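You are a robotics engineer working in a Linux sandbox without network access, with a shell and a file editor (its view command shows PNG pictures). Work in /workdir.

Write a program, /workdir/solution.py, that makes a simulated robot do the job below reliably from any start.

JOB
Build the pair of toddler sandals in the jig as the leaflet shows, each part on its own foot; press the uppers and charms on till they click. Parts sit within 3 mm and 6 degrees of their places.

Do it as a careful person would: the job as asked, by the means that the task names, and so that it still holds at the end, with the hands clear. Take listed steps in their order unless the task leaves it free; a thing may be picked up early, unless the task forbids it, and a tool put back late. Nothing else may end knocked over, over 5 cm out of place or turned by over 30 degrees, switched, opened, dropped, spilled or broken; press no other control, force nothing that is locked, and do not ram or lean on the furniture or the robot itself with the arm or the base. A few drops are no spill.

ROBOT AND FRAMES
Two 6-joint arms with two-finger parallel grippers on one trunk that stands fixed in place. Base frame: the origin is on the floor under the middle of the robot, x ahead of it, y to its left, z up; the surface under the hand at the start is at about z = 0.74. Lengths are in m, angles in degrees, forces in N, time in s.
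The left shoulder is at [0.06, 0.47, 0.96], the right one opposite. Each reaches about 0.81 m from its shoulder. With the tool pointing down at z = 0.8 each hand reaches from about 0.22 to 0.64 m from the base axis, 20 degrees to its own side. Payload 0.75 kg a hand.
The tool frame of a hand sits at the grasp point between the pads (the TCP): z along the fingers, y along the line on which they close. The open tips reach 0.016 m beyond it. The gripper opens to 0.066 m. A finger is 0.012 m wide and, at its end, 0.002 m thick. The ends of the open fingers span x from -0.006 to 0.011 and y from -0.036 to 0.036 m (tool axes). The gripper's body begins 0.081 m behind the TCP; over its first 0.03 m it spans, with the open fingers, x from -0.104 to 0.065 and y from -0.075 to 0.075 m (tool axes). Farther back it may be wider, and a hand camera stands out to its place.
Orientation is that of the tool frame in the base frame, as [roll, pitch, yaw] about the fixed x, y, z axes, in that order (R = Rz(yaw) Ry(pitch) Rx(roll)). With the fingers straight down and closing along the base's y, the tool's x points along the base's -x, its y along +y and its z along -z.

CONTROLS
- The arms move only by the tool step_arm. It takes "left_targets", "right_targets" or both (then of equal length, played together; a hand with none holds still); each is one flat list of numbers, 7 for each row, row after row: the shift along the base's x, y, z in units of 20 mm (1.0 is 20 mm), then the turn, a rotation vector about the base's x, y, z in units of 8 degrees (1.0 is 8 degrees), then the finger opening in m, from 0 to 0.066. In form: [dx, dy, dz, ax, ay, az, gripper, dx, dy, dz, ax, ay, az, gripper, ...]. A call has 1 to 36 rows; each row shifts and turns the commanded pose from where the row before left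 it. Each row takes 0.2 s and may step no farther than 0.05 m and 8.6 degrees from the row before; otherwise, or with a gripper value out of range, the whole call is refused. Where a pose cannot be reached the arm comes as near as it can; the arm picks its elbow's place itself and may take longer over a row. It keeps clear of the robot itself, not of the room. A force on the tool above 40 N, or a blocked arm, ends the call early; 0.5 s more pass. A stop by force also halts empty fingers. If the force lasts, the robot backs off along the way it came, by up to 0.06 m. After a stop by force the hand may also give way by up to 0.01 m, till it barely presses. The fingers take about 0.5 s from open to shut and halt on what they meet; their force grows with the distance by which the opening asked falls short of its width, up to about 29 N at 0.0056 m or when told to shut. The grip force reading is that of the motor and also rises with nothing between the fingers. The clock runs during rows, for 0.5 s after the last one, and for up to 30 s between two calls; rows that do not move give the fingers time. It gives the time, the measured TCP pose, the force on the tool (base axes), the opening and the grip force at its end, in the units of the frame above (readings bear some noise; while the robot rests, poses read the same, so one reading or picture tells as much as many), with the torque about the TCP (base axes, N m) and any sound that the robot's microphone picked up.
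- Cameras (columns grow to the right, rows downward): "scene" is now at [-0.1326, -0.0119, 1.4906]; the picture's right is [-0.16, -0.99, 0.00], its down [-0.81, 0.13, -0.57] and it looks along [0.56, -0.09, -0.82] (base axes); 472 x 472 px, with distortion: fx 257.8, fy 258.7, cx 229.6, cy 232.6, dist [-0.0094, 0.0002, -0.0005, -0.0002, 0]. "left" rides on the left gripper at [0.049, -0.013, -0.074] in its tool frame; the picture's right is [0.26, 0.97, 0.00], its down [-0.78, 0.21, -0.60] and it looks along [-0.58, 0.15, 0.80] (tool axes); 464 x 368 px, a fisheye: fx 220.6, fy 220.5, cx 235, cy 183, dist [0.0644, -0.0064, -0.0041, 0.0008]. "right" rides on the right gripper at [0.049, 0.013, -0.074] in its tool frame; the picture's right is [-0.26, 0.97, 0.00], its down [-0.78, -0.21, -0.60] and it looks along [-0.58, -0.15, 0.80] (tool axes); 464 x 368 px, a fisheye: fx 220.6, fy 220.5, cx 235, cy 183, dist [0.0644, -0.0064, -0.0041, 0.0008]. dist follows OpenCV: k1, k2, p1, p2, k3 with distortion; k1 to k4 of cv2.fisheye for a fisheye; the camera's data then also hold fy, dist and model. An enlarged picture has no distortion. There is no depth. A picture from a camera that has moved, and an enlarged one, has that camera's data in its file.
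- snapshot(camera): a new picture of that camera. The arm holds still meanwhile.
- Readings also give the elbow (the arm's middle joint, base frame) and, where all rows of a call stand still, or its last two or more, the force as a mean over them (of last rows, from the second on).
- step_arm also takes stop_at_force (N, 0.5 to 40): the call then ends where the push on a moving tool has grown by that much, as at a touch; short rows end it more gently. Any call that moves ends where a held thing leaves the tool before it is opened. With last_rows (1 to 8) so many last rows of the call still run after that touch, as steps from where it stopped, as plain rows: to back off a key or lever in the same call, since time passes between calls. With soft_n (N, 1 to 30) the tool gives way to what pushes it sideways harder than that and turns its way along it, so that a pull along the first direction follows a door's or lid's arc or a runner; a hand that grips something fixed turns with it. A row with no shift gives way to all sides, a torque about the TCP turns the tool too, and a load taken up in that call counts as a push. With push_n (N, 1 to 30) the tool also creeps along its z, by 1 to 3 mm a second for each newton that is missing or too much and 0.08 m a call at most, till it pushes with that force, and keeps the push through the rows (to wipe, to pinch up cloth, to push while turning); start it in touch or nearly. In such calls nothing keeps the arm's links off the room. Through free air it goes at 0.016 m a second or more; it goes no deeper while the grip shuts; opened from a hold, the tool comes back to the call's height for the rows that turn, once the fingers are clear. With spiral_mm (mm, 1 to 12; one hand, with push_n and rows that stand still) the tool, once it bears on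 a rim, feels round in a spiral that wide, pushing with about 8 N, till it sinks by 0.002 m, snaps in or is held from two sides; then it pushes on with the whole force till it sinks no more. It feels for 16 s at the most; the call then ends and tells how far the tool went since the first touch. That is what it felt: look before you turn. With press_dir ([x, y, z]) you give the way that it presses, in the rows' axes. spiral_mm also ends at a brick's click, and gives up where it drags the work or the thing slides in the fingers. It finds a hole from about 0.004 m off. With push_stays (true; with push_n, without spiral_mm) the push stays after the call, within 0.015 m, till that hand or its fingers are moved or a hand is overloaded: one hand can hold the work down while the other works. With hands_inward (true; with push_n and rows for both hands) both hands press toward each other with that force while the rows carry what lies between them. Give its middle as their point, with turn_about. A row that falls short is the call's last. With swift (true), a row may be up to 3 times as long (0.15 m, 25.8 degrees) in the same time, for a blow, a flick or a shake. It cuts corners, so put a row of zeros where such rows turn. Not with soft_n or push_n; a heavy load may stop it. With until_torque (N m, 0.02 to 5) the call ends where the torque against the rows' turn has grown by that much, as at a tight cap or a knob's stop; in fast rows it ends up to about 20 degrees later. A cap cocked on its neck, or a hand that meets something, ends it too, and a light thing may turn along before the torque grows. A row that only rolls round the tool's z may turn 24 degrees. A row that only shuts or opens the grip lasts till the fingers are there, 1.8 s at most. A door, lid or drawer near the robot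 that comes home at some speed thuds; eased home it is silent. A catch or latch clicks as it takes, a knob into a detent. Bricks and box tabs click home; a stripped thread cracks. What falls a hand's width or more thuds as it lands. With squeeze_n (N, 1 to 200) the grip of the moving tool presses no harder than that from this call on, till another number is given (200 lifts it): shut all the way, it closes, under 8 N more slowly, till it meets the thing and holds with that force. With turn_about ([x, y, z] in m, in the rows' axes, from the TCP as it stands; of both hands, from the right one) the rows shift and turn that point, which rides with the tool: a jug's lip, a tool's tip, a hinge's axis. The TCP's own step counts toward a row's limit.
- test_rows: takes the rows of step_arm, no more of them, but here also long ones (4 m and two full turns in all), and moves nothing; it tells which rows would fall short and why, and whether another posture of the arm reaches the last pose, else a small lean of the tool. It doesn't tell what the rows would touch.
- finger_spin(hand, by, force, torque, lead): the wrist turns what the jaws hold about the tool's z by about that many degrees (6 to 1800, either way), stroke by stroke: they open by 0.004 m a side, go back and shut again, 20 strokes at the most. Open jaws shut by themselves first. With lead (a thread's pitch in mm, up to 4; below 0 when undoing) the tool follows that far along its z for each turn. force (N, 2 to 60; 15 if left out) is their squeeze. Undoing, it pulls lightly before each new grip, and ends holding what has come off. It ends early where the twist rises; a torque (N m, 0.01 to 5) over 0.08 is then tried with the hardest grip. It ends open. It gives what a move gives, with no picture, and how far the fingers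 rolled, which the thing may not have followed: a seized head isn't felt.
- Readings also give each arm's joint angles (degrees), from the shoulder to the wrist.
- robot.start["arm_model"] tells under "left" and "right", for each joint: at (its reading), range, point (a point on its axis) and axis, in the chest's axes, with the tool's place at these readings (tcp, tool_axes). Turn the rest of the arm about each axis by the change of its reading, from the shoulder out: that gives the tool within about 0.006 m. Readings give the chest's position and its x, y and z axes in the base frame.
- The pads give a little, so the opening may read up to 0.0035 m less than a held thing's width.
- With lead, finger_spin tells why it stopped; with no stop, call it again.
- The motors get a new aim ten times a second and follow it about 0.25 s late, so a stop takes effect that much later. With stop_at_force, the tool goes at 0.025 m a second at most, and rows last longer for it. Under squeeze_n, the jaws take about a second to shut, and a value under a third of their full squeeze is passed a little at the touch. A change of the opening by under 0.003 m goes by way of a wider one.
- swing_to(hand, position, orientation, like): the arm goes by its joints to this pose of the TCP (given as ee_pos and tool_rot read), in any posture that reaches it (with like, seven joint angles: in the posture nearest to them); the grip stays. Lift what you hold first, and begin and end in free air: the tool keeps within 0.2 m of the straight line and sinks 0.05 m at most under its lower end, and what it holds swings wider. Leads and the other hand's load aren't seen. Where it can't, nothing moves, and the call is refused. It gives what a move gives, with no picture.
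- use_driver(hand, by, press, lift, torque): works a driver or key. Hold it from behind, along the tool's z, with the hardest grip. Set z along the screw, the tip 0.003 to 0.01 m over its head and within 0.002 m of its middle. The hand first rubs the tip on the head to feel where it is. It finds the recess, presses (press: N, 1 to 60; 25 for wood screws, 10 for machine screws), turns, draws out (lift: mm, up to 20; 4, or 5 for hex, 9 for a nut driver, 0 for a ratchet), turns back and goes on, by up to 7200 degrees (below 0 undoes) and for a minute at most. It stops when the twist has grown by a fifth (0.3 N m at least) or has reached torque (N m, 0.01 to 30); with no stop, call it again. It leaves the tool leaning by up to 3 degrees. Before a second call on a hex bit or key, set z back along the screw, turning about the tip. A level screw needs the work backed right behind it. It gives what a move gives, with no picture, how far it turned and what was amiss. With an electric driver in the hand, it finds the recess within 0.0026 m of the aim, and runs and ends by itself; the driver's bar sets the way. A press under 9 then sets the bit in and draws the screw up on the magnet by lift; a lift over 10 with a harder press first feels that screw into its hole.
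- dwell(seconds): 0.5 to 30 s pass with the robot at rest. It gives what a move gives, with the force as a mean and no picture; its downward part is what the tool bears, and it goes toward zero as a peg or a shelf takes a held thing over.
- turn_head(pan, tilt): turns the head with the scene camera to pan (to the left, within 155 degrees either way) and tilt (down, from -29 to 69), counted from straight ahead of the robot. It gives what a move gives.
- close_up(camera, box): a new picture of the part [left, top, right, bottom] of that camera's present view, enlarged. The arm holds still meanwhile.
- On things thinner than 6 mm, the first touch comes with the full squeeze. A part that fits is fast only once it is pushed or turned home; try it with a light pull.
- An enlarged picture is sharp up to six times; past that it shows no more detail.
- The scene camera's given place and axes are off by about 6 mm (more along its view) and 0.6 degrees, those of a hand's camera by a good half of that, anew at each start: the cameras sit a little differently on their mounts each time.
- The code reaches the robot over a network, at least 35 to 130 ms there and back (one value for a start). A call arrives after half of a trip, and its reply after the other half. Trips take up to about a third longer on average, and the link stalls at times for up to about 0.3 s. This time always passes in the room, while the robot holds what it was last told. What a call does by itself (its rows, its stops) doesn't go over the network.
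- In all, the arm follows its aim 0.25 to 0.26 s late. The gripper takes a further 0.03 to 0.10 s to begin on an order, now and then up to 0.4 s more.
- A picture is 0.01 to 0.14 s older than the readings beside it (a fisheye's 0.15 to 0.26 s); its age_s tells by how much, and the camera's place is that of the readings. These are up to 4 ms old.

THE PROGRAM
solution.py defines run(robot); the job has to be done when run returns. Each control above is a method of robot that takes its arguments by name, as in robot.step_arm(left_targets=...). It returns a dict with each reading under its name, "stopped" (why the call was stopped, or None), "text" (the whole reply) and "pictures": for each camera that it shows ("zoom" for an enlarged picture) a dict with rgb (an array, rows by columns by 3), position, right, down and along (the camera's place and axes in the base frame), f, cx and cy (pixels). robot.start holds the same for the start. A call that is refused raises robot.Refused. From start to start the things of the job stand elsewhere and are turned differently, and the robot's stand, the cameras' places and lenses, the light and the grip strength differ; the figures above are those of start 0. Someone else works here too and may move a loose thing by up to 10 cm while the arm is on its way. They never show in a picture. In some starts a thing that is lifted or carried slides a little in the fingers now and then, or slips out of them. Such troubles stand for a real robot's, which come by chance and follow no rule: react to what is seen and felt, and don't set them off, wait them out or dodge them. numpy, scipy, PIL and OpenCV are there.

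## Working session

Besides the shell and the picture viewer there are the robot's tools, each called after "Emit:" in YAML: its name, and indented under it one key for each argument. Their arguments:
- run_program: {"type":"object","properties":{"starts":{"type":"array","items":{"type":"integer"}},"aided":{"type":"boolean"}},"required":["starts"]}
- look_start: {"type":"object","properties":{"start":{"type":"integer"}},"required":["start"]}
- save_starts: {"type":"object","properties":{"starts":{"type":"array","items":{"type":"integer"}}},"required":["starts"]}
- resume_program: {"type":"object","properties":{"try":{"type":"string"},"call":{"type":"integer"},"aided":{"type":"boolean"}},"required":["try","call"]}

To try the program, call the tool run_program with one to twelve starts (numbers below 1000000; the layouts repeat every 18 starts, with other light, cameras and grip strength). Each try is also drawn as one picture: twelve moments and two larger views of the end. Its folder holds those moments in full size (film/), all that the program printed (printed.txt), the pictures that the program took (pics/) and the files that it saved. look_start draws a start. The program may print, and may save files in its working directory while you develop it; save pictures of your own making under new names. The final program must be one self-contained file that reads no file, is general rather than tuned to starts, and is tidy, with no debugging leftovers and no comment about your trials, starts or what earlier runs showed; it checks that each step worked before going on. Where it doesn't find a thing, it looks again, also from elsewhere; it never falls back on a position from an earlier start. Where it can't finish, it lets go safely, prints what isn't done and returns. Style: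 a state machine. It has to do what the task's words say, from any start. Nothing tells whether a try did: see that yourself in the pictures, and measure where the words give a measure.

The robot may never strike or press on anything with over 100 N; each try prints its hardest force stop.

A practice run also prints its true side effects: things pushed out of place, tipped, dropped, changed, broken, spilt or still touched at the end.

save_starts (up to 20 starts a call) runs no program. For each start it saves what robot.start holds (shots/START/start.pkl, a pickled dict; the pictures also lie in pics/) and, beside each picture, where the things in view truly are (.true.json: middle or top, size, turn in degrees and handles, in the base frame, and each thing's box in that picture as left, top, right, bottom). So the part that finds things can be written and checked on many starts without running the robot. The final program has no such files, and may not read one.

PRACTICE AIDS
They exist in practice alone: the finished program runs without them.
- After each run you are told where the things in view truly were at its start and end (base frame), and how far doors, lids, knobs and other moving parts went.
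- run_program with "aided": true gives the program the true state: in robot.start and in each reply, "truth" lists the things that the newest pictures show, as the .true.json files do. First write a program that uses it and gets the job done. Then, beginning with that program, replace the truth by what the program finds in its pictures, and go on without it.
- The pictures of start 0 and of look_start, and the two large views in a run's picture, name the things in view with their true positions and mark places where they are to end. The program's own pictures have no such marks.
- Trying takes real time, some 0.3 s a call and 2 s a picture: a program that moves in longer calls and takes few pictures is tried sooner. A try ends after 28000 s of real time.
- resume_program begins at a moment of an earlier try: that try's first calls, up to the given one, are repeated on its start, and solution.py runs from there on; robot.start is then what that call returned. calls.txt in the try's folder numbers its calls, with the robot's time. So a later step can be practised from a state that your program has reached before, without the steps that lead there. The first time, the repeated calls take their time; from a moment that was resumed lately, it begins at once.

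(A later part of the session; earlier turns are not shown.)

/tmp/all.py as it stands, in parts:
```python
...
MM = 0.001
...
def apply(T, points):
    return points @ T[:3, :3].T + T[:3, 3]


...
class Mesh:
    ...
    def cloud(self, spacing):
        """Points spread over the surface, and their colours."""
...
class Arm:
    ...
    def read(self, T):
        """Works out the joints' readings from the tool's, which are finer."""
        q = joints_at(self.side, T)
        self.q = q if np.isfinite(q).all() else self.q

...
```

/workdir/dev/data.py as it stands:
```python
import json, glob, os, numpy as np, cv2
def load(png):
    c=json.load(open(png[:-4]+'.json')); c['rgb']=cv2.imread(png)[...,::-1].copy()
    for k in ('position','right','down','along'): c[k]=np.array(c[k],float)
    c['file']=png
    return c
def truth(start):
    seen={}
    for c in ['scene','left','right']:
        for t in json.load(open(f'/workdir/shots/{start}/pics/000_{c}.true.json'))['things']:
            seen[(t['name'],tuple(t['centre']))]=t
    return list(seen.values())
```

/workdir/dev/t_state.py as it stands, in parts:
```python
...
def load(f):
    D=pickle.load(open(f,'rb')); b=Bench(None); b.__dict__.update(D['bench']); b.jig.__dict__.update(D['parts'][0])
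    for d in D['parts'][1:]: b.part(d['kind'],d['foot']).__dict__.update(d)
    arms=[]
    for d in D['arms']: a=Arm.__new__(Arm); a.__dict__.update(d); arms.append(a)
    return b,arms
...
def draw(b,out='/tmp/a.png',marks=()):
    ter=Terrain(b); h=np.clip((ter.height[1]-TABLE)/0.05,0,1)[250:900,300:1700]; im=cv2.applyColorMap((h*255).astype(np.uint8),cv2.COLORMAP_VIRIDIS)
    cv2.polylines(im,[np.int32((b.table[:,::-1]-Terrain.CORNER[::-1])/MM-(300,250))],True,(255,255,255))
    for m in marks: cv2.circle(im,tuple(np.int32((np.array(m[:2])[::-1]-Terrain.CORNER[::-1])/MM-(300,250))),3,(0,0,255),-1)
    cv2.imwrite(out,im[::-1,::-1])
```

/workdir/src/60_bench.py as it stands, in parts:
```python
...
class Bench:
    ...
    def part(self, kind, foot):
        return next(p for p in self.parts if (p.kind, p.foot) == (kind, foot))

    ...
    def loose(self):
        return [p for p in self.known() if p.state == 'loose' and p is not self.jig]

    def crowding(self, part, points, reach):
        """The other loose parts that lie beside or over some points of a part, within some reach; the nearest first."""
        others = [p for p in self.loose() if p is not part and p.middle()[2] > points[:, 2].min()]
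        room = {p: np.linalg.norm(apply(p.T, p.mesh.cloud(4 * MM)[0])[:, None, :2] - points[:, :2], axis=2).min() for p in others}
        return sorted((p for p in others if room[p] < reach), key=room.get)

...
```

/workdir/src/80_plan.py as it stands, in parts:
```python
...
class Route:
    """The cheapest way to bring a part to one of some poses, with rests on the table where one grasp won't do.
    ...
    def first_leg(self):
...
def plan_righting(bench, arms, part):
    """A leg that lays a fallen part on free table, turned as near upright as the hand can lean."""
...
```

```bash
cd /workdir && cat src/60_bench.py; cat dev/t_state.py; cat dev/t_plan.py
```

```text
# ---------------------------------------------------------------- the bench and what lies on it

# the leaflet's steps in their order, and its charms: the foot and the upper that each one goes on
STEPS = ('outsole', 'midsole', 'ball cushion', 'heel cushion', 'footbed', 'toe cap', 'heel cup', 'strap')
CHARM_PLACES = {'clover': ('L', 'toe cap'), 'star': ('L', 'strap'), 'flower': ('R', 'toe cap'), 'heart': ('R', 'strap')}
SEARCH_ORDER = (('grey', ('jig',)), ('navy', ('toe cap', 'heel cup')), ('orange', ('strap',)), ('teal', ('footbed',)),
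                ('cyan', UPPERS), ('brown', ('outsole',)), ('white', ('midsole',)), ('yellow', ('ball cushion', 'star')),
                ('purple', ('heel cushion',)), ('green', ('clover',)), ('pink', ('flower',)), ('red', ('heart',)))
CONFUSABLE = ({'teal', 'cyan'}, {'brown', 'orange'}, {'orange', 'red'}, {'red', 'pink'})


class Part:
    """A thing of the job. T is its pose in the room, or None while that is not known."""

    def __init__(self, kind, foot):
        self.kind, self.foot = kind, foot
        self.shape = (kind, foot if foot in feet_of(kind) else 'L')
        self.mesh = mesh_for(*self.shape)
        self.name = kind if kind == 'jig' else {'L': 'left ', 'R': 'right '}[foot] + kind
        self.colours = {KINDS[kind][0], 'cyan'} if kind in UPPERS else {KINDS[kind][0]}
        self.small = self.mesh.radius < SMALL
        self.T, self.state, self.support = None, 'loose', 0.0
        self.examined = False  # a hand's camera has told its foot and its lie
        self.fallen = False  # it may lie in any way and on anything
        self.askew = False  # it doesn't lie level
        self.last_seen = None
        self.tries = self.misses = self.faults = 0
        self.shunned = []  # the holds in which it wouldn't stay or go home

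    def middle(self):
        return apply(self.T, self.mesh.middle)

    def toppled(self):
        return tilt_of(self.T) > (8 if self.small else 30)

    def doubt(self, in_focus):
        """How far a new picture may correct its pose."""
        if self.kind == 'jig':
            return None
        yaw = np.degrees(1 / (self.mesh.radius / MM))
        if self.state == 'placed':
            return flat_doubt(self.T, 1.5, 2 * yaw, 1.5, yaw) if in_focus else flat_doubt(self.T, 0.4, 0.4 * yaw)
        if in_focus:
            return flat_doubt(self.T, 3, 3 * yaw, 3, 2 * yaw) if self.askew else flat_doubt(self.T, 3, 3 * yaw)
        return flat_doubt(self.T, 1, yaw)


class Bench:
    """The table as the scene camera shows it."""

    def __init__(self, robot):
        self.robot = robot
        self.jig = Part('jig', 'L')
        self.parts = [Part(kind, foot) for kind in STEPS for foot in 'LR']
        self.parts += [Part(kind, foot) for kind, (foot, _) in CHARM_PLACES.items()]
        self.table = self.leaflet = None
        self.blocked = []  # points at which a part could not be set down

    def part(self, kind, foot):
        return next(p for p in self.parts if (p.kind, p.foot) == (kind, foot))

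    def known(self):
        return [p for p in [self.jig] + self.parts if p.T is not None and p.state != 'held']

    def due(self):
        """The part whose turn it is."""
        return next((p for p in self.parts if p.state != 'placed'), None)

    def loose(self):
        return [p for p in self.known() if p.state == 'loose' and p is not self.jig]

    def crowding(self, part, points, reach):
        """The other loose parts that lie beside or over some points of a part, within some reach; the nearest first."""
        others = [p for p in self.loose() if p is not part and p.middle()[2] > points[:, 2].min()]
        room = {p: np.linalg.norm(apply(p.T, p.mesh.cloud(4 * MM)[0])[:, None, :2] - points[:, :2], axis=2).min() for p in others}
        return sorted((p for p in others if room[p] < reach), key=room.get)

    def fastened(self):
        return [p for p in self.parts if p.state == 'placed' and p.kind in CLICKING]

    def screens(self, point, reach, without=None):
        """Bodies for the known things round a point, to tell what they hide."""
        return [Body(p.mesh, p.T, mute=True) for p in self.known()
                if p is not without and np.linalg.norm(p.middle() - point) < p.mesh.radius + reach]

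    def furniture(self):
        """Outlines and heights of the robot's own stand and of the leaflet."""
        blocks = [(np.array([(-0.1, -1), (0.18, -1), (0.18, 1), (-0.1, 1)]), 0.83)]
        blocks += [(oval((SHOULDER[0], SHOULDER[1] * side), 0.11), 1.05) for side in SIDES.values()]
        if self.leaflet is not None:
            a, b = self.leaflet
            along = (a - b) / np.linalg.norm(a - b)
            back = np.array([along[1], -along[0]])
            a, b = a + 0.012 * along - 0.008 * back, b - 0.012 * along - 0.008 * back
            blocks.append((np.array([a, b, b + 0.17 * back, a + 0.17 * back]), TABLE + 0.33))
        return blocks

    def seat(self, part):
        """Where a part belongs, given where the things that bear it are."""
        if part.kind in CHARMS:
            upper = self.part(CHARM_PLACES[part.kind][1], part.foot)
            return upper.T @ pose(UP * S[upper.kind + ' stud'][2] * MM)
        mirror = np.array([1 if part.foot == 'L' else -1, 1, 1]) * MM
        if part.kind == 'outsole':
            _, _, thick, foot_x, foot_y, _ = S['jig']
            return self.jig.T @ pose(mirror * (-foot_x, foot_y, thick))
        xy = {'ball cushion': S['ball hole'], 'heel cushion': S['heel hole'], 'toe cap': S['toe cap stud'],
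              'strap': S['strap stud'], 'heel cup': pegs()[2].mean(0)}.get(part.kind, (0, 0))
        sole = 'footbed' if part.kind in UPPERS else 'outsole' if part.kind == 'midsole' else 'midsole'
        return self.part(sole, part.foot).T @ pose(mirror * (*xy[:2], 0 if part.kind in CUSHIONS else THICK))

    def seats(self, part):
        """All poses at which a part may be let go over its seat. A cushion falls the rest of the way into its hole."""
        fall = 5.4 * MM if part.kind in CUSHIONS else 0
        return np.array([self.seat(part) @ flat(0, 0, fall, yaw) for yaw in range(0, 360, KINDS[part.kind][1])])

    def seat_near(self, part, T):
        return min((self.seat(part) @ flat(0, 0, 0, yaw) for yaw in range(0, 360, KINDS[part.kind][1])), key=lambda seat: gap(seat, T)[1])

    def overview(self, pan, tilt):
        """Turns the head and finds the table and the leaflet."""
        self.robot.turn_head(pan=pan, tilt=tilt)
        self.view = Picture(self.robot.snapshot(camera='scene')['pictures']['scene'])
        self.eye, self.view.mount = self.view.stated, np.eye(4)
        self.table, self.leaflet = find_furniture(self.view, self.eye)

    def zoom(self, point, half):
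        """An enlarged picture of what lies within `half` of a point."""
        side = half * self.view.sharpness(self.eye, point)
        centre = np.clip(self.view.where(self.eye, point), side, self.view.size - side)
        reply = self.robot.close_up(camera='scene', box=np.r_[centre - side, centre + side].tolist())
        picture = Picture(reply['pictures']['zoom'], self.view.gain)
        picture.mount = inverse(self.view.stated) @ picture.stated
        return picture

    def on_table(self, picture, eye):
        """The pixels that show the table's top or what lies on it, without the leaflet."""
        pixels = np.mgrid[:picture.size[1], :picture.size[0]][::-1].transpose(1, 2, 0)
        xy = picture.ground(eye, pixels[::4, ::4], TABLE + 0.005)[..., :2]
        inside = depth_inside(self.table, xy) > 0.008
        if self.leaflet is not None:
            inside &= depth_inside(np.r_[self.leaflet, self.leaflet[::-1] * 2 - (eye @ picture.mount)[:2, 3]], xy) < -0.015
        return cv2.resize(inside.astype(np.uint8), tuple(picture.size), interpolation=cv2.INTER_NEAREST) > 0

    def tiles(self, which=slice(None)):
        """Enlarged pictures that cover the table, each with the spot in its middle."""
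        along = np.linspace(self.table[:, 1].min() + 0.17, self.table[:, 1].max() - 0.17, 4)
        spots = [np.array([self.table[:, 0].mean() - 0.06, y, TABLE]) for y in along[which]]
        return [(self.zoom(spot, 0.26), spot) for spot in spots]

    def refresh(self, tiles):
        """Searches for the loose parts that are missing or no longer where they were."""
        self.blocked = []
        for part in self.loose():
            tile, _ = min(tiles, key=lambda tile: abs(tile[1][1] - part.middle()[1]))
            body = Body(part.mesh, part.T, part.doubt(True))
            fit([tile], self.eye, None, [body, *self.screens(body.middle(), 0.1, part)], (5, 3, 2.5), spacing=3)
            print('      refresh', part.name, round(body.support, 2), body.seen, np.round((body.T - part.T)[:2, 3] / MM, 1))  #LOG
            if body.support < 0.5:
                part.T = None
        self.search([p for p in self.parts if p.T is None], tiles)

    def traces(self, picture, eye, part):
        """Points at which a picture shows a colour of a part where nothing known has it; the largest patches first."""
        mask = np.zeros(picture.size[::-1], bool)
        for colour in part.colours:
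            alike = {colour}.union(*(pair for pair in CONFUSABLE if colour in pair))
            bodies = [Body(p.mesh, p.T) for p in self.known() if p.colours & alike]
            mask |= (picture.colour_map(COLOUR[colour]) > 0.5) & ~outline_mask(picture, eye, bodies, 4)
        mask = cv2.morphologyEx((mask & self.on_table(picture, eye)).astype(np.uint8), cv2.MORPH_OPEN, np.ones((3, 3), np.uint8))
        scale = part.mesh.radius * picture.sharpness(eye, picture.ground(eye, picture.centre, TABLE))
        return [picture.ground(eye, pixel, TABLE + part.mesh.middle[2]) for pixel in blobs(mask, 0.05 * scale ** 2)[:2]]

    def search(self, wanted, tiles):
        """Looks for some parts that lie upright on the table; gives the pictures in which it found them."""
        for part in wanted:
            part.T, part.examined, part.askew = None, False, False
        bodies = [Body(p.mesh, p.T, mute=True) for p in self.known()]
        free = [self.on_table(tile, self.eye) & ~outline_mask(tile, self.eye, bodies, 2) for tile, _ in tiles]
        sightings, pictures = [], []
        for colour, kinds in SEARCH_ORDER:
            parts = [p for p in wanted if p.kind in kinds]
            shapes = list(dict.fromkeys(p.shape for p in parts))
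            for (tile, spot), unexplained in zip(tiles, free):
                mask = tile.colour_map(COLOUR[colour]) > 0.5
                for _ in range(6):
                    if sum(any(seen[s].score > 0.75 for s in shapes if s in seen) for seen in sightings) >= len(parts):
                        break
                    radius = min(p.mesh.radius for p in parts)
                    scale = radius * tile.sharpness(self.eye, spot)
                    found = blobs(mask & unexplained, 0.12 * scale ** 2)
                    if not found:
                        break
                    mask &= cv2.circle(np.ones(mask.shape, np.uint8), tuple(map(int, found[0])), int(scale / 2), 0, -1) > 0
                    point = tile.ground(self.eye, found[0], TABLE + parts[0].mesh.middle[2])
                    picture = self.zoom(point, max(0.15, 1.5 * radius))
                    matches = self.matches(picture, shapes, point, 0.01 + 0.7 * radius, bodies)
                    if matches:
                        best = max(matches.values(), key=lambda body: body.score)
                        bodies.append(Body(best.mesh, best.T, mute=True))
                        sightings.append(matches)
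                        pictures.append(picture)
                        for (other, _), pixels in zip(tiles, free):
                            pixels &= ~outline_mask(other, self.eye, [best], 3)
        scores = np.array([[seen[p.shape].score if p.shape in seen else 0 for seen in sightings] for p in wanted], ndmin=2)
        for i, j in zip(*linear_sum_assignment(scores, maximize=True)):
            if scores[i, j] > 0.75 * wanted[i].fallen:
                wanted[i].T = sightings[j][wanted[i].shape].T
        self.sightings = sightings  #LOG
        return pictures

    def matches(self, picture, shapes, point, span, bodies):
        """Those of some shapes that fit the picture near a point, other than where something known lies."""
        near = [b for b in bodies if np.linalg.norm(b.middle() - point) < b.mesh.radius + 2 * span + 0.06]
        found = {shape: identify(picture, self.eye, *shape, point, span, near) for shape in shapes}
        return {shape: body for shape, body in found.items() if body and body.score > 0.5
                and all(np.linalg.norm(body.middle() - b.middle()) > 0.4 * min(b.mesh.radius, body.mesh.radius) for b in near)}

    def calibrate(self, pictures, reaches):
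        """Sets the scene camera so that the parts, whose sizes are known, all lie on the table."""
        parts = self.known()
        poses = [flat(*p.T[:2, 3], TABLE, yaw_of(p.T)) for p in parts]
        bodies = [Body(p.mesh, T, flat_doubt(T, 20, 3)) for p, T in zip(parts, poses)]
        self.eye, _ = fit(pictures, self.eye, spread(4, 6, 0.6, 0.6), bodies, reaches, spacing=6)
        for part, body in zip(parts, bodies):
            part.T = body.T
        self.table, self.leaflet = find_furniture(self.view, self.eye)
        return bodies

    def survey(self, pan, tilt):
        """Finds the table, the jig and the parts with the head turned one way; tells whether the jig is in view."""
        self.overview(pan, tilt)
        if self.table is None:
            return False
        pictures = self.search([self.jig], self.tiles(slice(1, 3))) or self.search([self.jig], self.tiles())
        if self.jig.T is None:
            return False
        self.calibrate(pictures, (12, 8, 5, 3, 2.5))
        pictures = self.search(self.parts, self.tiles())
        self.calibrate(pictures[::2], (4, 3, 2.5, 2.5))
        return True
exec(open('/workdir/dev/lib.py').read())
class R: pass
def load(f):
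    D=pickle.load(open(f,'rb')); b=Bench(None); b.__dict__.update(D['bench']); b.jig.__dict__.update(D['parts'][0])
    for d in D['parts'][1:]: b.part(d['kind'],d['foot']).__dict__.update(d)
    arms=[]
    for d in D['arms']: a=Arm.__new__(Arm); a.__dict__.update(d); arms.append(a)
    return b,arms
def why(b,arms,p):
    ter=Terrain(b,without=[p]); out=[]; rests=resting_places(b,ter,p)
    for name,Ts in (('src',[p.T]),('dst',b.seats(p))):
      for a in arms:
        n=[0,0,0]
        for g in grasps_for(*p.shape):
            for T in Ts:
                if not np.isfinite(strain(a.side,T@g.T)): continue
                n[0]+=1
                if ter.body_room(a.side,T@g.T)>0.006:
                    n[1]+=1; n[2]+=bool(np.isfinite(clearance_cost(ter,a,T@g.T,g.width,2*(name=='dst'))[0]))
        out.append(f'{name} {a.hand} {n}')
    return f"{p.name} {np.round(p.T[:2,3],2)} {yaw_of(p.T):.0f} "+' '.join(out)+f' rests {len(rests)} mid {np.unique(np.round(rests[np.abs(rests[:,1,3])<0.25][:,:2,3],2),axis=0).tolist()}'
def draw(b,out='/tmp/a.png',marks=()):
    ter=Terrain(b); h=np.clip((ter.height[1]-TABLE)/0.05,0,1)[250:900,300:1700]; im=cv2.applyColorMap((h*255).astype(np.uint8),cv2.COLORMAP_VIRIDIS)
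    cv2.polylines(im,[np.int32((b.table[:,::-1]-Terrain.CORNER[::-1])/MM-(300,250))],True,(255,255,255))
    for m in marks: cv2.circle(im,tuple(np.int32((np.array(m[:2])[::-1]-Terrain.CORNER[::-1])/MM-(300,250))),3,(0,0,255),-1)
    cv2.imwrite(out,im[::-1,::-1])
exec(open('/workdir/dev/lib.py').read())
class A:
    def __init__(s,h): s.hand,s.side=h,SIDES[h]
    def reaches(s,T): return all(leeway(joints_at(s.side,above(T,h))+(0,DQ,0,0,0,0))>2.5 for h in (0,HOVER))
DQ=0
def bench_of(st):
    L=pickle.load(open(f'/workdir/dev/lay/{st}.pkl','rb')); b=Bench(None); b.table,b.leaflet=L['table'],L['leaflet']
    for p in [b.jig]+b.parts: p.T=L['parts'][p.kind,p.foot]
    return b
def why(b,arms,p):
    ter=Terrain(b,without=[p]); out=[]
    for name,Ts in (('src',[p.T]),('dst',b.seats(p))):
        n=[0,0,0]
        for a in arms:
            for g in grasps_for(*p.shape):
                for T in Ts:
                    if not np.isfinite(strain(a.side,T@g.T)): continue
                    n[0]+=1
                    if ter.body_room(a.side,T@g.T)>0.006:
                        n[1]+=1; n[2]+=bool(np.isfinite(clearance_cost(ter,a,T@g.T,g.width,2*(name=='dst'))[0]))
        out.append(f'{name}{n}')
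    return f"{p.name} {np.round(p.T[:2,3],2)} {yaw_of(p.T):.0f} "+' '.join(out)
if __name__=='__main__':
  arms=[A('left'),A('right')]
  for st in map(int,sys.argv[2:]):
    b=bench_of(st); out=[]; t0=time.time(); print('start',st,'jig',b.jig.T[:2,3],round(yaw_of(b.jig.T)))
    for p in b.parts:
        if p.T is None: p.T=b.seat(p); continue
        leg=Route(b,arms,p).first_leg()
        if leg is None: print('  NONE',st,why(b,arms,p))
        if sys.argv[1]=='v': print('  ',p.name,None if leg is None else (round(leg.total,1),leg.route))
        out.append(f"{p.foot}{''.join(w[0] for w in p.kind.split()) if ' ' in p.kind else p.kind[:4]}:"+('NONE' if leg is None else ''.join(r[0][0] for r in leg.route[::2])+f'{max(r[2] for r in leg.route):.0f}'+'*'*any(r[4]<6 for r in leg.route)))
        p.T=b.seat(p); p.state='placed'
    print('  ',' '.join(out),round(time.time()-t0))
```

```bash
cd /workdir && cat dev/lib.py | head -30; cat > /tmp/t1.py <<'EOF'
exec(open('/workdir/dev/t_state.py').read())
b,arms=load('/workdir/runs/030_start35/states/0272.pkl')
p=b.part('midsole','R')
print(p.T, p.state, [q.name for q in b.parts if q.T is None])
t=time.time()
leg=Route(b,arms,p).first_leg()
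print(time.time()-t, leg and leg.route)
t=time.time()
leg=Route(b,arms,p,ignored=b.loose()).first_leg()
print(time.time()-t, leg and leg.route)
if leg:
    pts=np.concatenate([apply(T,p.mesh.cloud(8*MM)[0]) for T in leg.stops])
    for o in b.crowding(p,pts,0.02):
        b.blocked=list(pts[::10])
        t=time.time()
        l=plan_righting(b,arms,o)
        print(o.name,l and l.route,time.time()-t)
draw(b)
EOF
python3 /tmp/t1.py
```

```text
import glob, json, pickle, sys, time
def _src(upto):
    txt=''.join(open(f).read() for f in sorted(glob.glob('/workdir/src/[0-9]*.py')) if int(f.split('/')[-1][:2])<=upto)
    return txt.replace('#PARAMS',"S = {k: np.array(v, float) for k, v in json.load(open('/workdir/src/params.json')).items()}")
exec(compile(_src(99),'/tmp/all.py','exec')); open('/tmp/all.py','w').write(_src(99))
exec(open('/workdir/dev/data.py').read())
np.set_printoptions(precision=2,suppress=True,linewidth=200)
def overlay(pic,eye,bodies,scale=2,spacing=3,crop=None,found=True):
    im=cv2.resize(pic.raw,None,fx=scale,fy=scale,interpolation=cv2.INTER_CUBIC)
    e=Edges(pic,eye,bodies,spacing)
    if len(e.owner):
        e.locate(eye,bodies); e.search(2.5); m=e.misses()
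        for p,w,d in zip(e.pixel,e.weight,m):
            c=(0,255,0) if (w>0.15 and abs(d)<1.2) else (255,0,255)
            cv2.circle(im,tuple(int(round(v*8)) for v in (p+0.5)*scale-0.5),6,c,-1,cv2.LINE_AA,3)
        if crop:
            sel=e.pixel if crop is True else e.pixel[e.owner==crop-1]
            c=(sel.min(0)+sel.max(0))/2; h=np.ptp(sel,axis=0).max()/2+10
            a=np.maximum((c-h)*scale,0).astype(int); b=((c+h)*scale).astype(int); im=im[a[1]:b[1],a[0]:b[0]]
    return im
def sheet(ims,out,cols=3,size=500,labels=None):
    rows=(len(ims)+cols-1)//cols; hh=min(size,max(int(size*im.shape[0]/im.shape[1]) for im in ims)); W=np.zeros((rows*hh,cols*size,3),np.uint8)
    for k,im in enumerate(ims):
        s=min(size/im.shape[1],hh/im.shape[0]); im=cv2.resize(im,None,fx=s,fy=s,interpolation=cv2.INTER_AREA if s<1 else cv2.INTER_CUBIC)[:hh,:size].copy()
        if labels: cv2.putText(im,str(labels[k]),(3,14),0,0.45,(255,0,0),1,cv2.LINE_AA)
        W[(k//cols)*hh:(k//cols)*hh+im.shape[0],(k%cols)*size:(k%cols)*size+im.shape[1]]=im
    cv2.imwrite(out,W[...,::-1])
TNAME={'outsole':'outsole','midsole':'midsole','footbed':'footbed','toe cap':'toe cap','instep strap':'strap','heel cup':'heel cup'}
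_M={}
def mesh_of(kind,foot='L',fresh=False):
[[ 0.08  1.   -0.    0.6 ]
 [-1.    0.08 -0.    0.29]
 [-0.    0.    1.    0.74]
 [ 0.    0.    0.    1.  ]] loose []
2.360152006149292 [('left', -15, 4.2, [0.6, 0.29], 48), ('left', -15, 3.2, [0.39, -0.01], 48), ('right', 22, 3.3, [0.39, -0.01], 49), ('right', 22, 1.8, [0.57, -0.07], 49)]
0.9993069171905518 [('left', 22, 0.5, [0.6, 0.29], 48), ('left', 22, 0.4, [0.39, 0.1], 48), ('right', 30, 0.5, [0.39, 0.1], 48), ('right', 30, 0.5, [0.57, -0.07], 48)]
left heel cushion ['righting', 'left', 0, 0, array([0.46, 0.33]), 0.0216] 0.4832487106323242
left clover ['righting', 'left', 0, 0, array([0.46, 0.33]), 0.0189] 0.5459189414978027
right heart ['righting', 'left', 0, 0, array([0.46, 0.33]), 0.0192] 0.5792460441589355
left ball cushion ['righting', 'left', 0, 0, array([0.46, 0.33]), 0.0274] 0.5258409976959229
```

```bash
cd /workdir && ls dev/lay; (python3 dev/t_plan.py x 0 1 2 3 4 5 6 7 8 > /tmp/p1.txt 2>&1 &) ; python3 dev/t_plan.py x 9 10 11 12 13 14 15 16 17 > /tmp/p2.txt 2>&1; sleep 20; cat /tmp/p1.txt /tmp/p2.txt; python3 dev/tidy.py /tmp/tidy.py
```

```text
0.pkl
1.pkl
10.pkl
11.pkl
12.pkl
13.pkl
14.pkl
15.pkl
16.pkl
17.pkl
2.pkl
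3.pkl
4.pkl
5.pkl
6.pkl
7.pkl
8.pkl
9.pkl
start 0 jig [ 0.46 -0.11] -90
   Louts:l3 Routs:r1 Lmids:r1 Rmids:lr2 Lbc:r1 Rbc:r0 Lhc:r1 Rhc:lr1 Lfoot:l3 Rfoot:r1 Ltc:rr2 Rtc:lr2 Lhc:r0 Rhc:r1 Rstra:r1 Lclov:r0 Lstar:l1 Rflow:lr3 Rhear:r0 13
start 1 jig [ 0.51 -0.  ] -90
  NONE 1 left footbed [0.71 0.41] -159 src[0, 0, 0] dst[42, 42, 42]
   Louts:l1 Routs:r2 Lmids:rl4 Rmids:lr1 Lbc:l3 Rbc:lr1 Lhc:l1 Rhc:r1 Lfoot:NONE Rfoot:r0 Ltc:rl2 Rtc:lr3 Lhc:rl1 Rhc:lr0 Lstra:l2 Rstra:r1 Lclov:r5 Lstar:l0 Rflow:l5 Rhear:r4 14
start 2 jig [ 0.51 -0.16] -89
   Louts:r5 Routs:r1 Lmids:r1 Rmids:lr1 Lbc:r0 Rbc:r0 Lhc:r1 Rhc:r1 Lfoot:lr0 Rfoot:r1 Ltc:r2 Rtc:lr2 Lhc:r0 Rhc:r0 Lstra:r2 Rstra:r1 Lclov:r0 Lstar:l4 Rflow:lr0 Rhear:r3 10
start 3 jig [ 0.5  -0.06] -90
   Louts:l1 Routs:r1 Lmids:r1 Rmids:lr3 Lbc:l4 Rbc:r0 Lhc:r1 Rhc:r1 Lfoot:l1 Rfoot:r1 Ltc:r2 Rtc:lr2 Lhc:r0 Rhc:lr1 Lstra:l1 Rstra:r1 Lclov:r2 Lstar:r0 Rflow:lr0 Rhear:r1 11
start 4 jig [ 0.47 -0.12] -90
   Louts:lr1 Routs:r1 Lmids:r1 Rmids:lr0 Lbc:r0 Rbc:r0 Lhc:r1 Rhc:r1 Lfoot:lr1 Rfoot:r1 Ltc:r2 Rtc:lr2 Lhc:r0 Rhc:lr0 Lstra:l3 Rstra:r1 Lclov:r0 Lstar:r0 Rhear:r1 10
start 5 jig [ 0.5  -0.22] -90
   Louts:r1 Routs:r3 Lmids:r1 Rmids:lr2 Lbc:r0 Rbc:r0 Lhc:r1 Rhc:r1 Lfoot:lr0 Rfoot:r1 Ltc:r3 Rtc:lr2 Lhc:r1 Rhc:r0 Lstra:lr1 Lclov:r1 Lstar:r0 Rflow:r1 Rhear:r3 11
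start 6 jig [ 0.56 -0.01] -90
  NONE 6 left footbed [0.74 0.35] 146 src[0, 0, 0] dst[28, 26, 26]
   Louts:l1 Routs:rr2 Lmids:rrl2 Rmids:lr2 Lbc:l4 Rbc:r2 Lhc:r1 Rhc:r1 Lfoot:NONE Rfoot:r0 Ltc:rl6 Rtc:lr2 Lhc:rl0 Rhc:lr0 Lstra:ll1 Rstra:rr1 Lclov:rl2 Lstar:l0 Rflow:lr1 Rhear:rr1 15
start 7 jig [ 0.5  -0.17] -90
   Louts:r2 Routs:r1 Lmids:r2 Rmids:lr0 Lbc:r0 Rbc:r0 Lhc:r1 Rhc:r1 Lfoot:lr0 Rfoot:r1 Ltc:r2 Rtc:lr2 Lhc:r1 Rhc:r0 Lstra:lr1 Rstra:r1 Lclov:r0 Lstar:r0 Rflow:lr0 Rhear:lr3 11
start 8 jig [ 0.55 -0.01] -90
   Louts:l1 Routs:r1 Lmids:rl1 Rmids:lr5 Lbc:l2 Rbc:r2 Lhc:l1 Rhc:r1 Lfoot:l2 Rfoot:r0 Ltc:rl2 Rtc:lr2 Lhc:rl0 Rhc:lr0 Lstra:l1 Rstra:rr1 Lclov:rl2 Lstar:l1 Rflow:lr1 Rhear:r1 12
start 9 jig [0.5  0.04] -90
   Louts:l1 Routs:r1 Lmids:rl1 Rmids:l2 Lbc:rl0 Rbc:r2 Lhc:r2 Rhc:r1 Lfoot:l0 Rfoot:r1 Ltc:rl3 Rtc:l6 Lhc:l1 Rhc:l2 Lstra:l1 Rstra:r1 Lclov:l2 Lstar:l0 Rflow:l1 Rhear:lr2 14
start 10 jig [ 0.5  -0.16] -90
  NONE 10 right outsole [ 0.68 -0.59] 158 src[0, 0, 0] dst[66, 58, 45]
   Louts:r4 Routs:NONE Lmids:r1 Rmids:lr1 Lbc:r0 Rbc:r0 Lhc:l2 Rhc:r1 Lfoot:lr0 Rfoot:r1 Ltc:r2 Rtc:lr2 Lhc:r1 Rhc:r0 Lstra:lr1 Rstra:r1 Lclov:r0 Lstar:l3 Rflow:lr0 Rhear:lr2 12
start 11 jig [ 0.56 -0.01] -90
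  NONE 11 left footbed [0.72 0.42] -155 src[0, 0, 0] dst[28, 28, 28]
   Louts:l1 Routs:r2 Lmids:rl1 Rmids:lr1 Lbc:ll4 Rbc:r2 Lhc:l1 Rhc:r1 Lfoot:NONE Rfoot:r0 Ltc:rl6 Rtc:lr2 Lhc:rl0 Rhc:lr0 Lstra:l1 Rstra:r1 Lclov:rl2 Lstar:l0 Rflow:r1 Rhear:r1 14
start 12 jig [ 0.56 -0.01] -90
   Louts:l1 Routs:r1 Lmids:rl2 Rmids:lr1 Lbc:rl4 Rbc:r3 Lhc:r1 Rhc:l3 Lfoot:l1 Rfoot:r0 Ltc:rl6 Rtc:lr2 Lhc:rl0 Rhc:lr0 Lstra:l6 Rstra:rr1 Lclov:rl2 Lstar:l0 Rflow:lr1 Rhear:lr1 15
start 13 jig [ 0.51 -0.16] -90
   Louts:r3 Routs:r1 Lmids:r1 Rmids:lr1 Lbc:r0 Rbc:r0 Lhc:r3 Rhc:r1 Lfoot:lr1 Rfoot:r0 Ltc:r2 Rtc:lr2 Lhc:r1 Rhc:r1 Lstra:lr1 Rstra:r1 Lclov:r0 Lstar:l5 Rflow:lr12 Rhear:r0 11
start 14 jig [ 0.51 -0.16] -90
  NONE 14 right outsole [ 0.72 -0.52] 49 src[0, 0, 0] dst[65, 57, 44]
   Louts:r1 Routs:NONE Lmids:r1 Rmids:lr0 Lbc:r0 Rbc:r0 Lhc:r1 Rhc:r1 Lfoot:lr1 Rfoot:r1 Ltc:r7 Rtc:lr2 Lhc:r1 Rhc:r0 Lstra:lr1 Rstra:r1 Lclov:r0 Lstar:lr0 Rflow:lr0 Rhear:r0 13
start 15 jig [ 0.5  -0.17] -90
   Louts:rr2 Routs:r1 Lmids:r1 Rmids:lr0 Lbc:r0 Rbc:r0 Lhc:lr1 Rhc:r1 Lfoot:lr0 Rfoot:r1 Ltc:r3 Rtc:lr2 Lhc:r0 Rhc:r1 Lstra:lr1 Rstra:r1 Lclov:r0 Lstar:lr0 Rflow:lr0 Rhear:r0 11
start 16 jig [ 0.46 -0.15] -90
   Louts:r4 Routs:r1 Lmids:r1 Rmids:lr1 Lbc:r0 Rbc:lr0 Lhc:r1 Rhc:lr1 Lfoot:lr1 Rfoot:r1 Ltc:r2 Rtc:lr2 Lhc:r0 Rhc:r2 Lstra:r2 Rstra:r2 Lclov:r0 Lstar:r1 Rflow:r2 Rhear:r0 10
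start 17 jig [ 0.55 -0.01] -90
   Louts:l1 Routs:r1 Lmids:rl1 Rmids:lr4 Lbc:l4 Rbc:r2 Lhc:r1 Rhc:r1 Lfoot:l1 Rfoot:r0 Ltc:rl6 Rtc:lr2 Lhc:rl0 Rhc:lr0 Lstra:l1 Rstra:r1 Lclov:l2 Lstar:l0 Rflow:lr1 Rhear:lr1 11
unused ['_']
unused local search {'pixels'}
lines 2678 longest 153 over 130: 22 prints 2
```

```bash
cd /workdir && cat dev/harness.py dev/mk.py dev/tidy.py; cat dev/lg.sh
```

```text
import pickle, glob, os, sys, traceback
np.set_printoptions(precision=2,suppress=True,linewidth=220)
MOVES=[]
cv2.setNumThreads(1)
TNAME={'instep strap':'strap'}
def _kind(name):
    if name.endswith('cushion'): return name,None
    if 'charm' in name: return next((c for c in CHARMS if c in name),name),None
    if name.split()[0] not in ('left','right'): return name,None
    k=name.split(' ',1)[1]; return TNAME.get(k,k),name[0].upper()
class Spy:
    def __init__(s,robot): s._r=robot; s.calls=0; s.start=robot.start; s.Refused=robot.Refused; s.time=robot.start['time']; s.truth=None; s.keys=set(robot.start); s.trail=[]
    def __getattr__(s,name):
        f=getattr(s._r,name)
        def g(**k):
            s.calls+=1; r=f(**k); s.time=r.get('time',s.time)
            if r.get('truth') is not None and r.get('pictures'): s.truth=r['truth']
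            new={k for k in set(r)-s.keys if 'times' not in k and 'joints allow' not in k and 'mean' not in k and k!='taken'}
            if new: print('NEW KEYS',{n:str(r[n])[:100] for n in new}); s.keys|=new
            for l in r.get('text','').split('\n'):
                if any(w in l for w in ('click','sound','heard','thud','slip')): print(f'   [{s.calls}] TEXT',l[:200])
            if r.get('stopped'): print(f'   [{s.calls}] STOP',r['stopped'])
            return r
        return g
class DevJob(Job):
    nlook=0
    def log(s,*a): print(f'[{s.spy.calls} {s.spy.time:.0f}s {time.time()-s.t0:.0f}r]',*a,flush=True)
    def off(s,D):
        d=untwist(D); return np.r_[d[:3]/MM,np.degrees(d[3:])]
    def true_of(s,p,T):
        tr=s.spy.truth
        if not tr: return None
        if isinstance(tr,dict): tr=tr.get('things',tr)
        c=[t for t in tr if _kind(t['name'])[0]==p.kind and _kind(t['name'])[1] in (None,p.foot)]
        if not c: return None
        m=apply(T,p.mesh.middle); return min(c,key=lambda t:np.linalg.norm(np.array(t['centre'])-m))
    def vs_truth(s,p,T):
        t=s.true_of(p,T)
        if t is None: return ''
        m=apply(T,p.mesh.middle)
        return f"true-est {(np.array(t['centre'])-m)/MM} yaw {wrap(t['yaw']-yaw_of(T),KINDS[p.kind][1]):.1f} tilt {t['tilt']}"
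    def log_look(s,arm,pictures,expected,eye,bodies,subject,blur):
        msg=f"look#{s.nlook} {arm.hand} blur {blur:.1f} d {s.off(inverse(expected[0])@eye)} "+' '.join(f"{p.foot}{p.kind[:4]}:{b.support:.2f}/{b.seen}" for p,b in bodies.items() if b.seen>10 and p is not subject)
        if subject in bodies:
            b=bodies[subject]
            if b.carried: msg+=f"\n      held {b.support:.2f}/{b.seen} moved {s.off(inverse(arm.hold)@b.T)} {s.vs_truth(subject,eye@b.T)}"
            else: msg+=f"\n      focus {b.support:.2f}/{b.seen} moved {s.off(inverse(subject.T)@b.T)} {s.vs_truth(subject,b.T)}"
        s.log(msg)
        D=dict(pics=[{k:v for k,v in p.__dict__.items() if k not in('rgb','_maps')} for p in pictures],expected=expected,eye=eye,q=arm.q,hand=arm.hand,width=arm.width,truth=s.spy.truth,
               parts=[(p.kind,p.foot,p.shape,p.state,p.T,b.T,b.doubt) for p,b in bodies.items() if not b.carried],focus=subject and not arm.held and (subject.kind,subject.foot),
               held=arm.held and (arm.held.shape,arm.hold,bodies[arm.held].T,bodies[arm.held].doubt),calls=s.spy.calls)
        os.makedirs('looks',exist_ok=True); pickle.dump(D,open(f'looks/{s.nlook:03d}.pkl','wb')); s.nlook+=1
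    def log_scout(s,picture,eye,point,body):
        s.log('scouted',point,body and (round(body.score,2),round(body.support,2),body.askew,round(tilt_of(body.T)),body.middle()),body and s.vs_truth(s.part,body.T))
        os.makedirs('scouts',exist_ok=True); s.nscout+=1
        pickle.dump(dict(pic={k:v for k,v in picture.__dict__.items() if k not in('rgb','_maps')},eye=eye,point=point,T=body and body.T,shape=s.part.shape,width=s.arm.width,truth=s.spy.truth,known=[(p.kind,p.foot,p.state,p.T) for p in s.bench.known()],table=s.bench.table,leaflet=s.bench.leaflet),open(f'scouts/{s.nscout:03d}.pkl','wb'))
    nscout=0
    PLAIN=(np.ndarray,int,float,str,bool,type(None),np.floating,np.integer,np.bool_)
    def dump(s):
        pl=lambda o:{k:v for k,v in o.__dict__.items() if isinstance(v,s.PLAIN)}
        b=s.bench
        D=dict(time=s.spy.time,calls=s.spy.calls,job={k:v for k,v in pl(s).items() if k!='t0'},bench=pl(b),view={k:v for k,v in b.view.__dict__.items() if k!='_maps'},parts=[pl(p) for p in [b.jig]+b.parts],arms=[pl(a) for a in s.arms],
               pos=[a.reply[a.hand+'_ee_pos'] for a in s.arms],arm=s.arm and s.arm.hand)
        os.makedirs('states',exist_ok=True); pickle.dump(D,open(f'states/{s.spy.calls:04d}.pkl','wb')); pickle.dump(MOVES,open('moves.pkl','wb'))
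    def restore(s,start):
        best=None
        for f in sorted(glob.glob('/workdir/runs/*/states/*.pkl'),key=os.path.getmtime)[::-1][:400]:
            D=pickle.load(open(f,'rb'))
            e=abs(D['time']-start['time'])/1000+min(np.linalg.norm(np.subtract(p,start[h+'_ee_pos'])) for p,h in zip(D['pos'],SIDES) if h==(D['arm'] or 'left'))
            if best is None or e<best[0]-1e-9: best=(e,f,D)
        e,f,D=best; print('RESTORE',f,e); b=s.bench
        s.__dict__.update(D['job']); b.__dict__.update(D['bench']); b.view=Picture.__new__(Picture); b.view.__dict__.update(D['view'],_maps={})
        b.jig.__dict__.update(D['parts'][0])
        for d in D['parts'][1:]: b.part(d['kind'],d['foot']).__dict__.update(d)
        if int(f.split('/')[3][:3])<=20:
            for p in b.parts:
                if p.T is not None and p.kind=='toe cap': p.T=p.T@pose(np.array([-0.3*(1 if p.foot=='L' else -1),-2.4,0])*MM)
        for a,d in zip(s.arms,D['arms']): a.__dict__.update(d); a.take(start)
        s.ear.holding=len(b.fastened())
        s.spy.calls=D['calls']; s.arm=next((a for a in s.arms if a.hand==D['arm']),None)
    def choose(s):
        s.dump()
        if STOP_AFTER and s.bench.part(*STOP_AFTER).state=='placed': return s.finish
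        if ORDER: s.bench.parts=sorted(s.bench.parts,key=lambda p:ORDER(p,s))
        if s.spy.time>LIMIT or s.mishaps>5: print('HARD STOP'); return None
        return Job.choose(s)
LIMIT=2300; STOP_AFTER=None; ORDER=None
def run(robot):
    spy=Spy(robot)
    if robot.start['time']>0.5: spy.start=dict(robot.start,pictures=pickle.load(open('/workdir/shots/0/start.pkl','rb'))['pictures'])
    job=DevJob(spy); job.spy=spy; job.t0=time.time()
    out=sys.stdout; sys.stdout=open('log.txt','w',buffering=1)
    try:
        if robot.start['time']>0.5:
            job.restore(robot.start); job.prepare=job.choose
        job.run()
    except Exception: traceback.print_exc(file=sys.stdout); traceback.print_exc(file=out,limit=-3)
    sys.stdout=out; print(open('log.txt').read().strip().split('\n')[-1][:300])
    pickle.dump(MOVES,open('moves.pkl','wb'))
import sys,glob,json,numpy as np
# usage: mk.py upto extra files or =code lines...
upto=int(sys.argv[1])
txt=''.join(open(f).read() for f in sorted(glob.glob('/workdir/src/[0-9]*.py')) if int(f.split('/')[-1][:2])<=upto)
P=json.load(open('/workdir/src/params.json'))
txt=txt.replace('#PARAMS','S = {k: np.array(v, float) for k, v in '+repr(P)+'.items()}')
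for f in sys.argv[2:]: txt+='\n\n'+(f[1:]+'\n' if f[0]=='=' else open(f).read())
open('/workdir/solution.py','w').write(txt)
compile(txt,'solution.py','exec')
# builds the final program: no harness, no log lines
import glob,json,re,sys,textwrap,ast,collections
txt=''.join(open(f).read() for f in sorted(glob.glob('/workdir/src/[0-9]*.py')))
P=json.load(open('/workdir/src/params.json'))
GROUPS=[("points (x, y) round a sole, and its pegs: their places; radius, shoulder's and tip's height, hole's radius",['outline','pegs','peg']),
("the midsole's holes (middle and half axes) and the cushions (half axes)",['ball hole','heel hole','ball cushion','heel cushion']),
("the charms: radii; of the heart, two scales and a shift",['star','flower','clover','heart']),
("an upper's sockets (radius, height) and stud (radii of its disc and of itself, shoulder's and tip's height)",['socket','stud']),
("arched uppers: sections (y, left, right, height); squareness, wall and trims; the place of the stud's foot",['toe cap','toe cap shell','toe cap stud','strap','strap shell','strap stud']),
("the heel cup: points (x, y, height) along its wall; the wall's thickness, trim and lean",['heel cup','heel cup shell']),
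("the jig: half sizes, thickness, the left foot's place and its line; pins and their profile (radius, height)",['jig','jig line','jig pins','jig pin']),
("printed letters (x, y, height, width, slant) and their outlines",['jig letters','sole letter L','sole letter R','toe cap letters L','toe cap letters R','strap letters L','strap letters R','heel cup letter L','heel cup letter R','glyph L','glyph R','glyph R eye']),
("sections of a shut finger in the tool's axes (z, back, front, inside, outside)",['finger'])]
assert sorted(k for _,g in GROUPS for k in g)==sorted(P),set(P)^{k for _,g in GROUPS for k in g}
L=['S = {name: np.array(values, float) for name, values in {']
for c,g in GROUPS:
    L.append('    # '+c)
    for k in g:
        body=', '.join(f'{round(v,3):g}' for v in P[k])
        L+=textwrap.wrap(f'[{body}],',128,initial_indent=f"    '{k}': ",subsequent_indent=' '*8)
L.append('}.items()}')
txt=txt.replace('#PARAMS','\n'.join(L))
txt=''.join(l for l in txt.splitlines(True) if not l.rstrip().endswith('#LOG'))
HEAD='''"""Builds a pair of toddler sandals in their jig.

The scene camera finds the jig and the parts by fitting their shapes to its pictures. A state machine (Job) then takes
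the leaflet's steps in order: it plans a grasp, guides the hand by the hand's own camera, lays the part in or presses it
on till it clicks, and looks at the result before it goes on.
"""
'''
txt=HEAD+txt
assert not re.search(r'#LOG|self\.log|MOVES|#[A-Z]{3}|\.seen\b',txt),re.findall(r'.*(?:#LOG|self\.log|MOVES|#[A-Z]{3}|\.seen\b).*',txt)
tree=ast.parse(txt)
used=collections.Counter(); defined=set()
for n in ast.walk(tree):
    if isinstance(n,(ast.FunctionDef,ast.ClassDef)): defined.add(n.name)
    elif isinstance(n,ast.Name): (used.update([n.id]) if isinstance(n.ctx,ast.Load) else defined.add(n.id))
    elif isinstance(n,ast.Attribute): (used.update([n.attr]) if isinstance(n.ctx,ast.Load) else defined.add(n.attr))
    elif isinstance(n,ast.alias): defined.add((n.asname or n.name).split('.')[0])
print('unused',sorted(d for d in defined if not used[d]))
for f in ast.walk(tree):
    if isinstance(f,ast.FunctionDef):
        st={n.id for n in ast.walk(f) if isinstance(n,ast.Name) and isinstance(n.ctx,ast.Store)}|{a.arg for a in f.args.args}
        ld={n.id for n in ast.walk(f) if isinstance(n,ast.Name) and isinstance(n.ctx,ast.Load)}
        if st-ld-{'_','self'}: print('unused local',f.name,st-ld-{'_','self'})
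print('lines',txt.count('\n'),'longest',max(map(len,txt.split('\n'))),'over 130:',sum(len(l)>130 for l in txt.split('\n')),'prints',txt.count('print('))
open(sys.argv[1] if len(sys.argv)>1 else '/workdir/solution.py','w').write(txt)
#!/bin/bash
# lg.sh RUNDIR PATTERN WIDTH
grep -n "${2:-CHOOSE\|REPLAN\|STOP\|stopped\|BACK OFF\|SEARCH\|overlap\|stroked\|scouted\|Error}" runs/$1/log.txt | sed 's/np.float64//g; s/array//g; s/np\.//g; s/ [0-9]*r\]/]/; s/  */ /g' | cut -c1-${3:-150}
```

```bash
cd /workdir && cp -r src dev/src_bak10 && python3 dev/mk.py 99 dev/harness.py "=LIMIT=3000"
```

```text
(no output)
```

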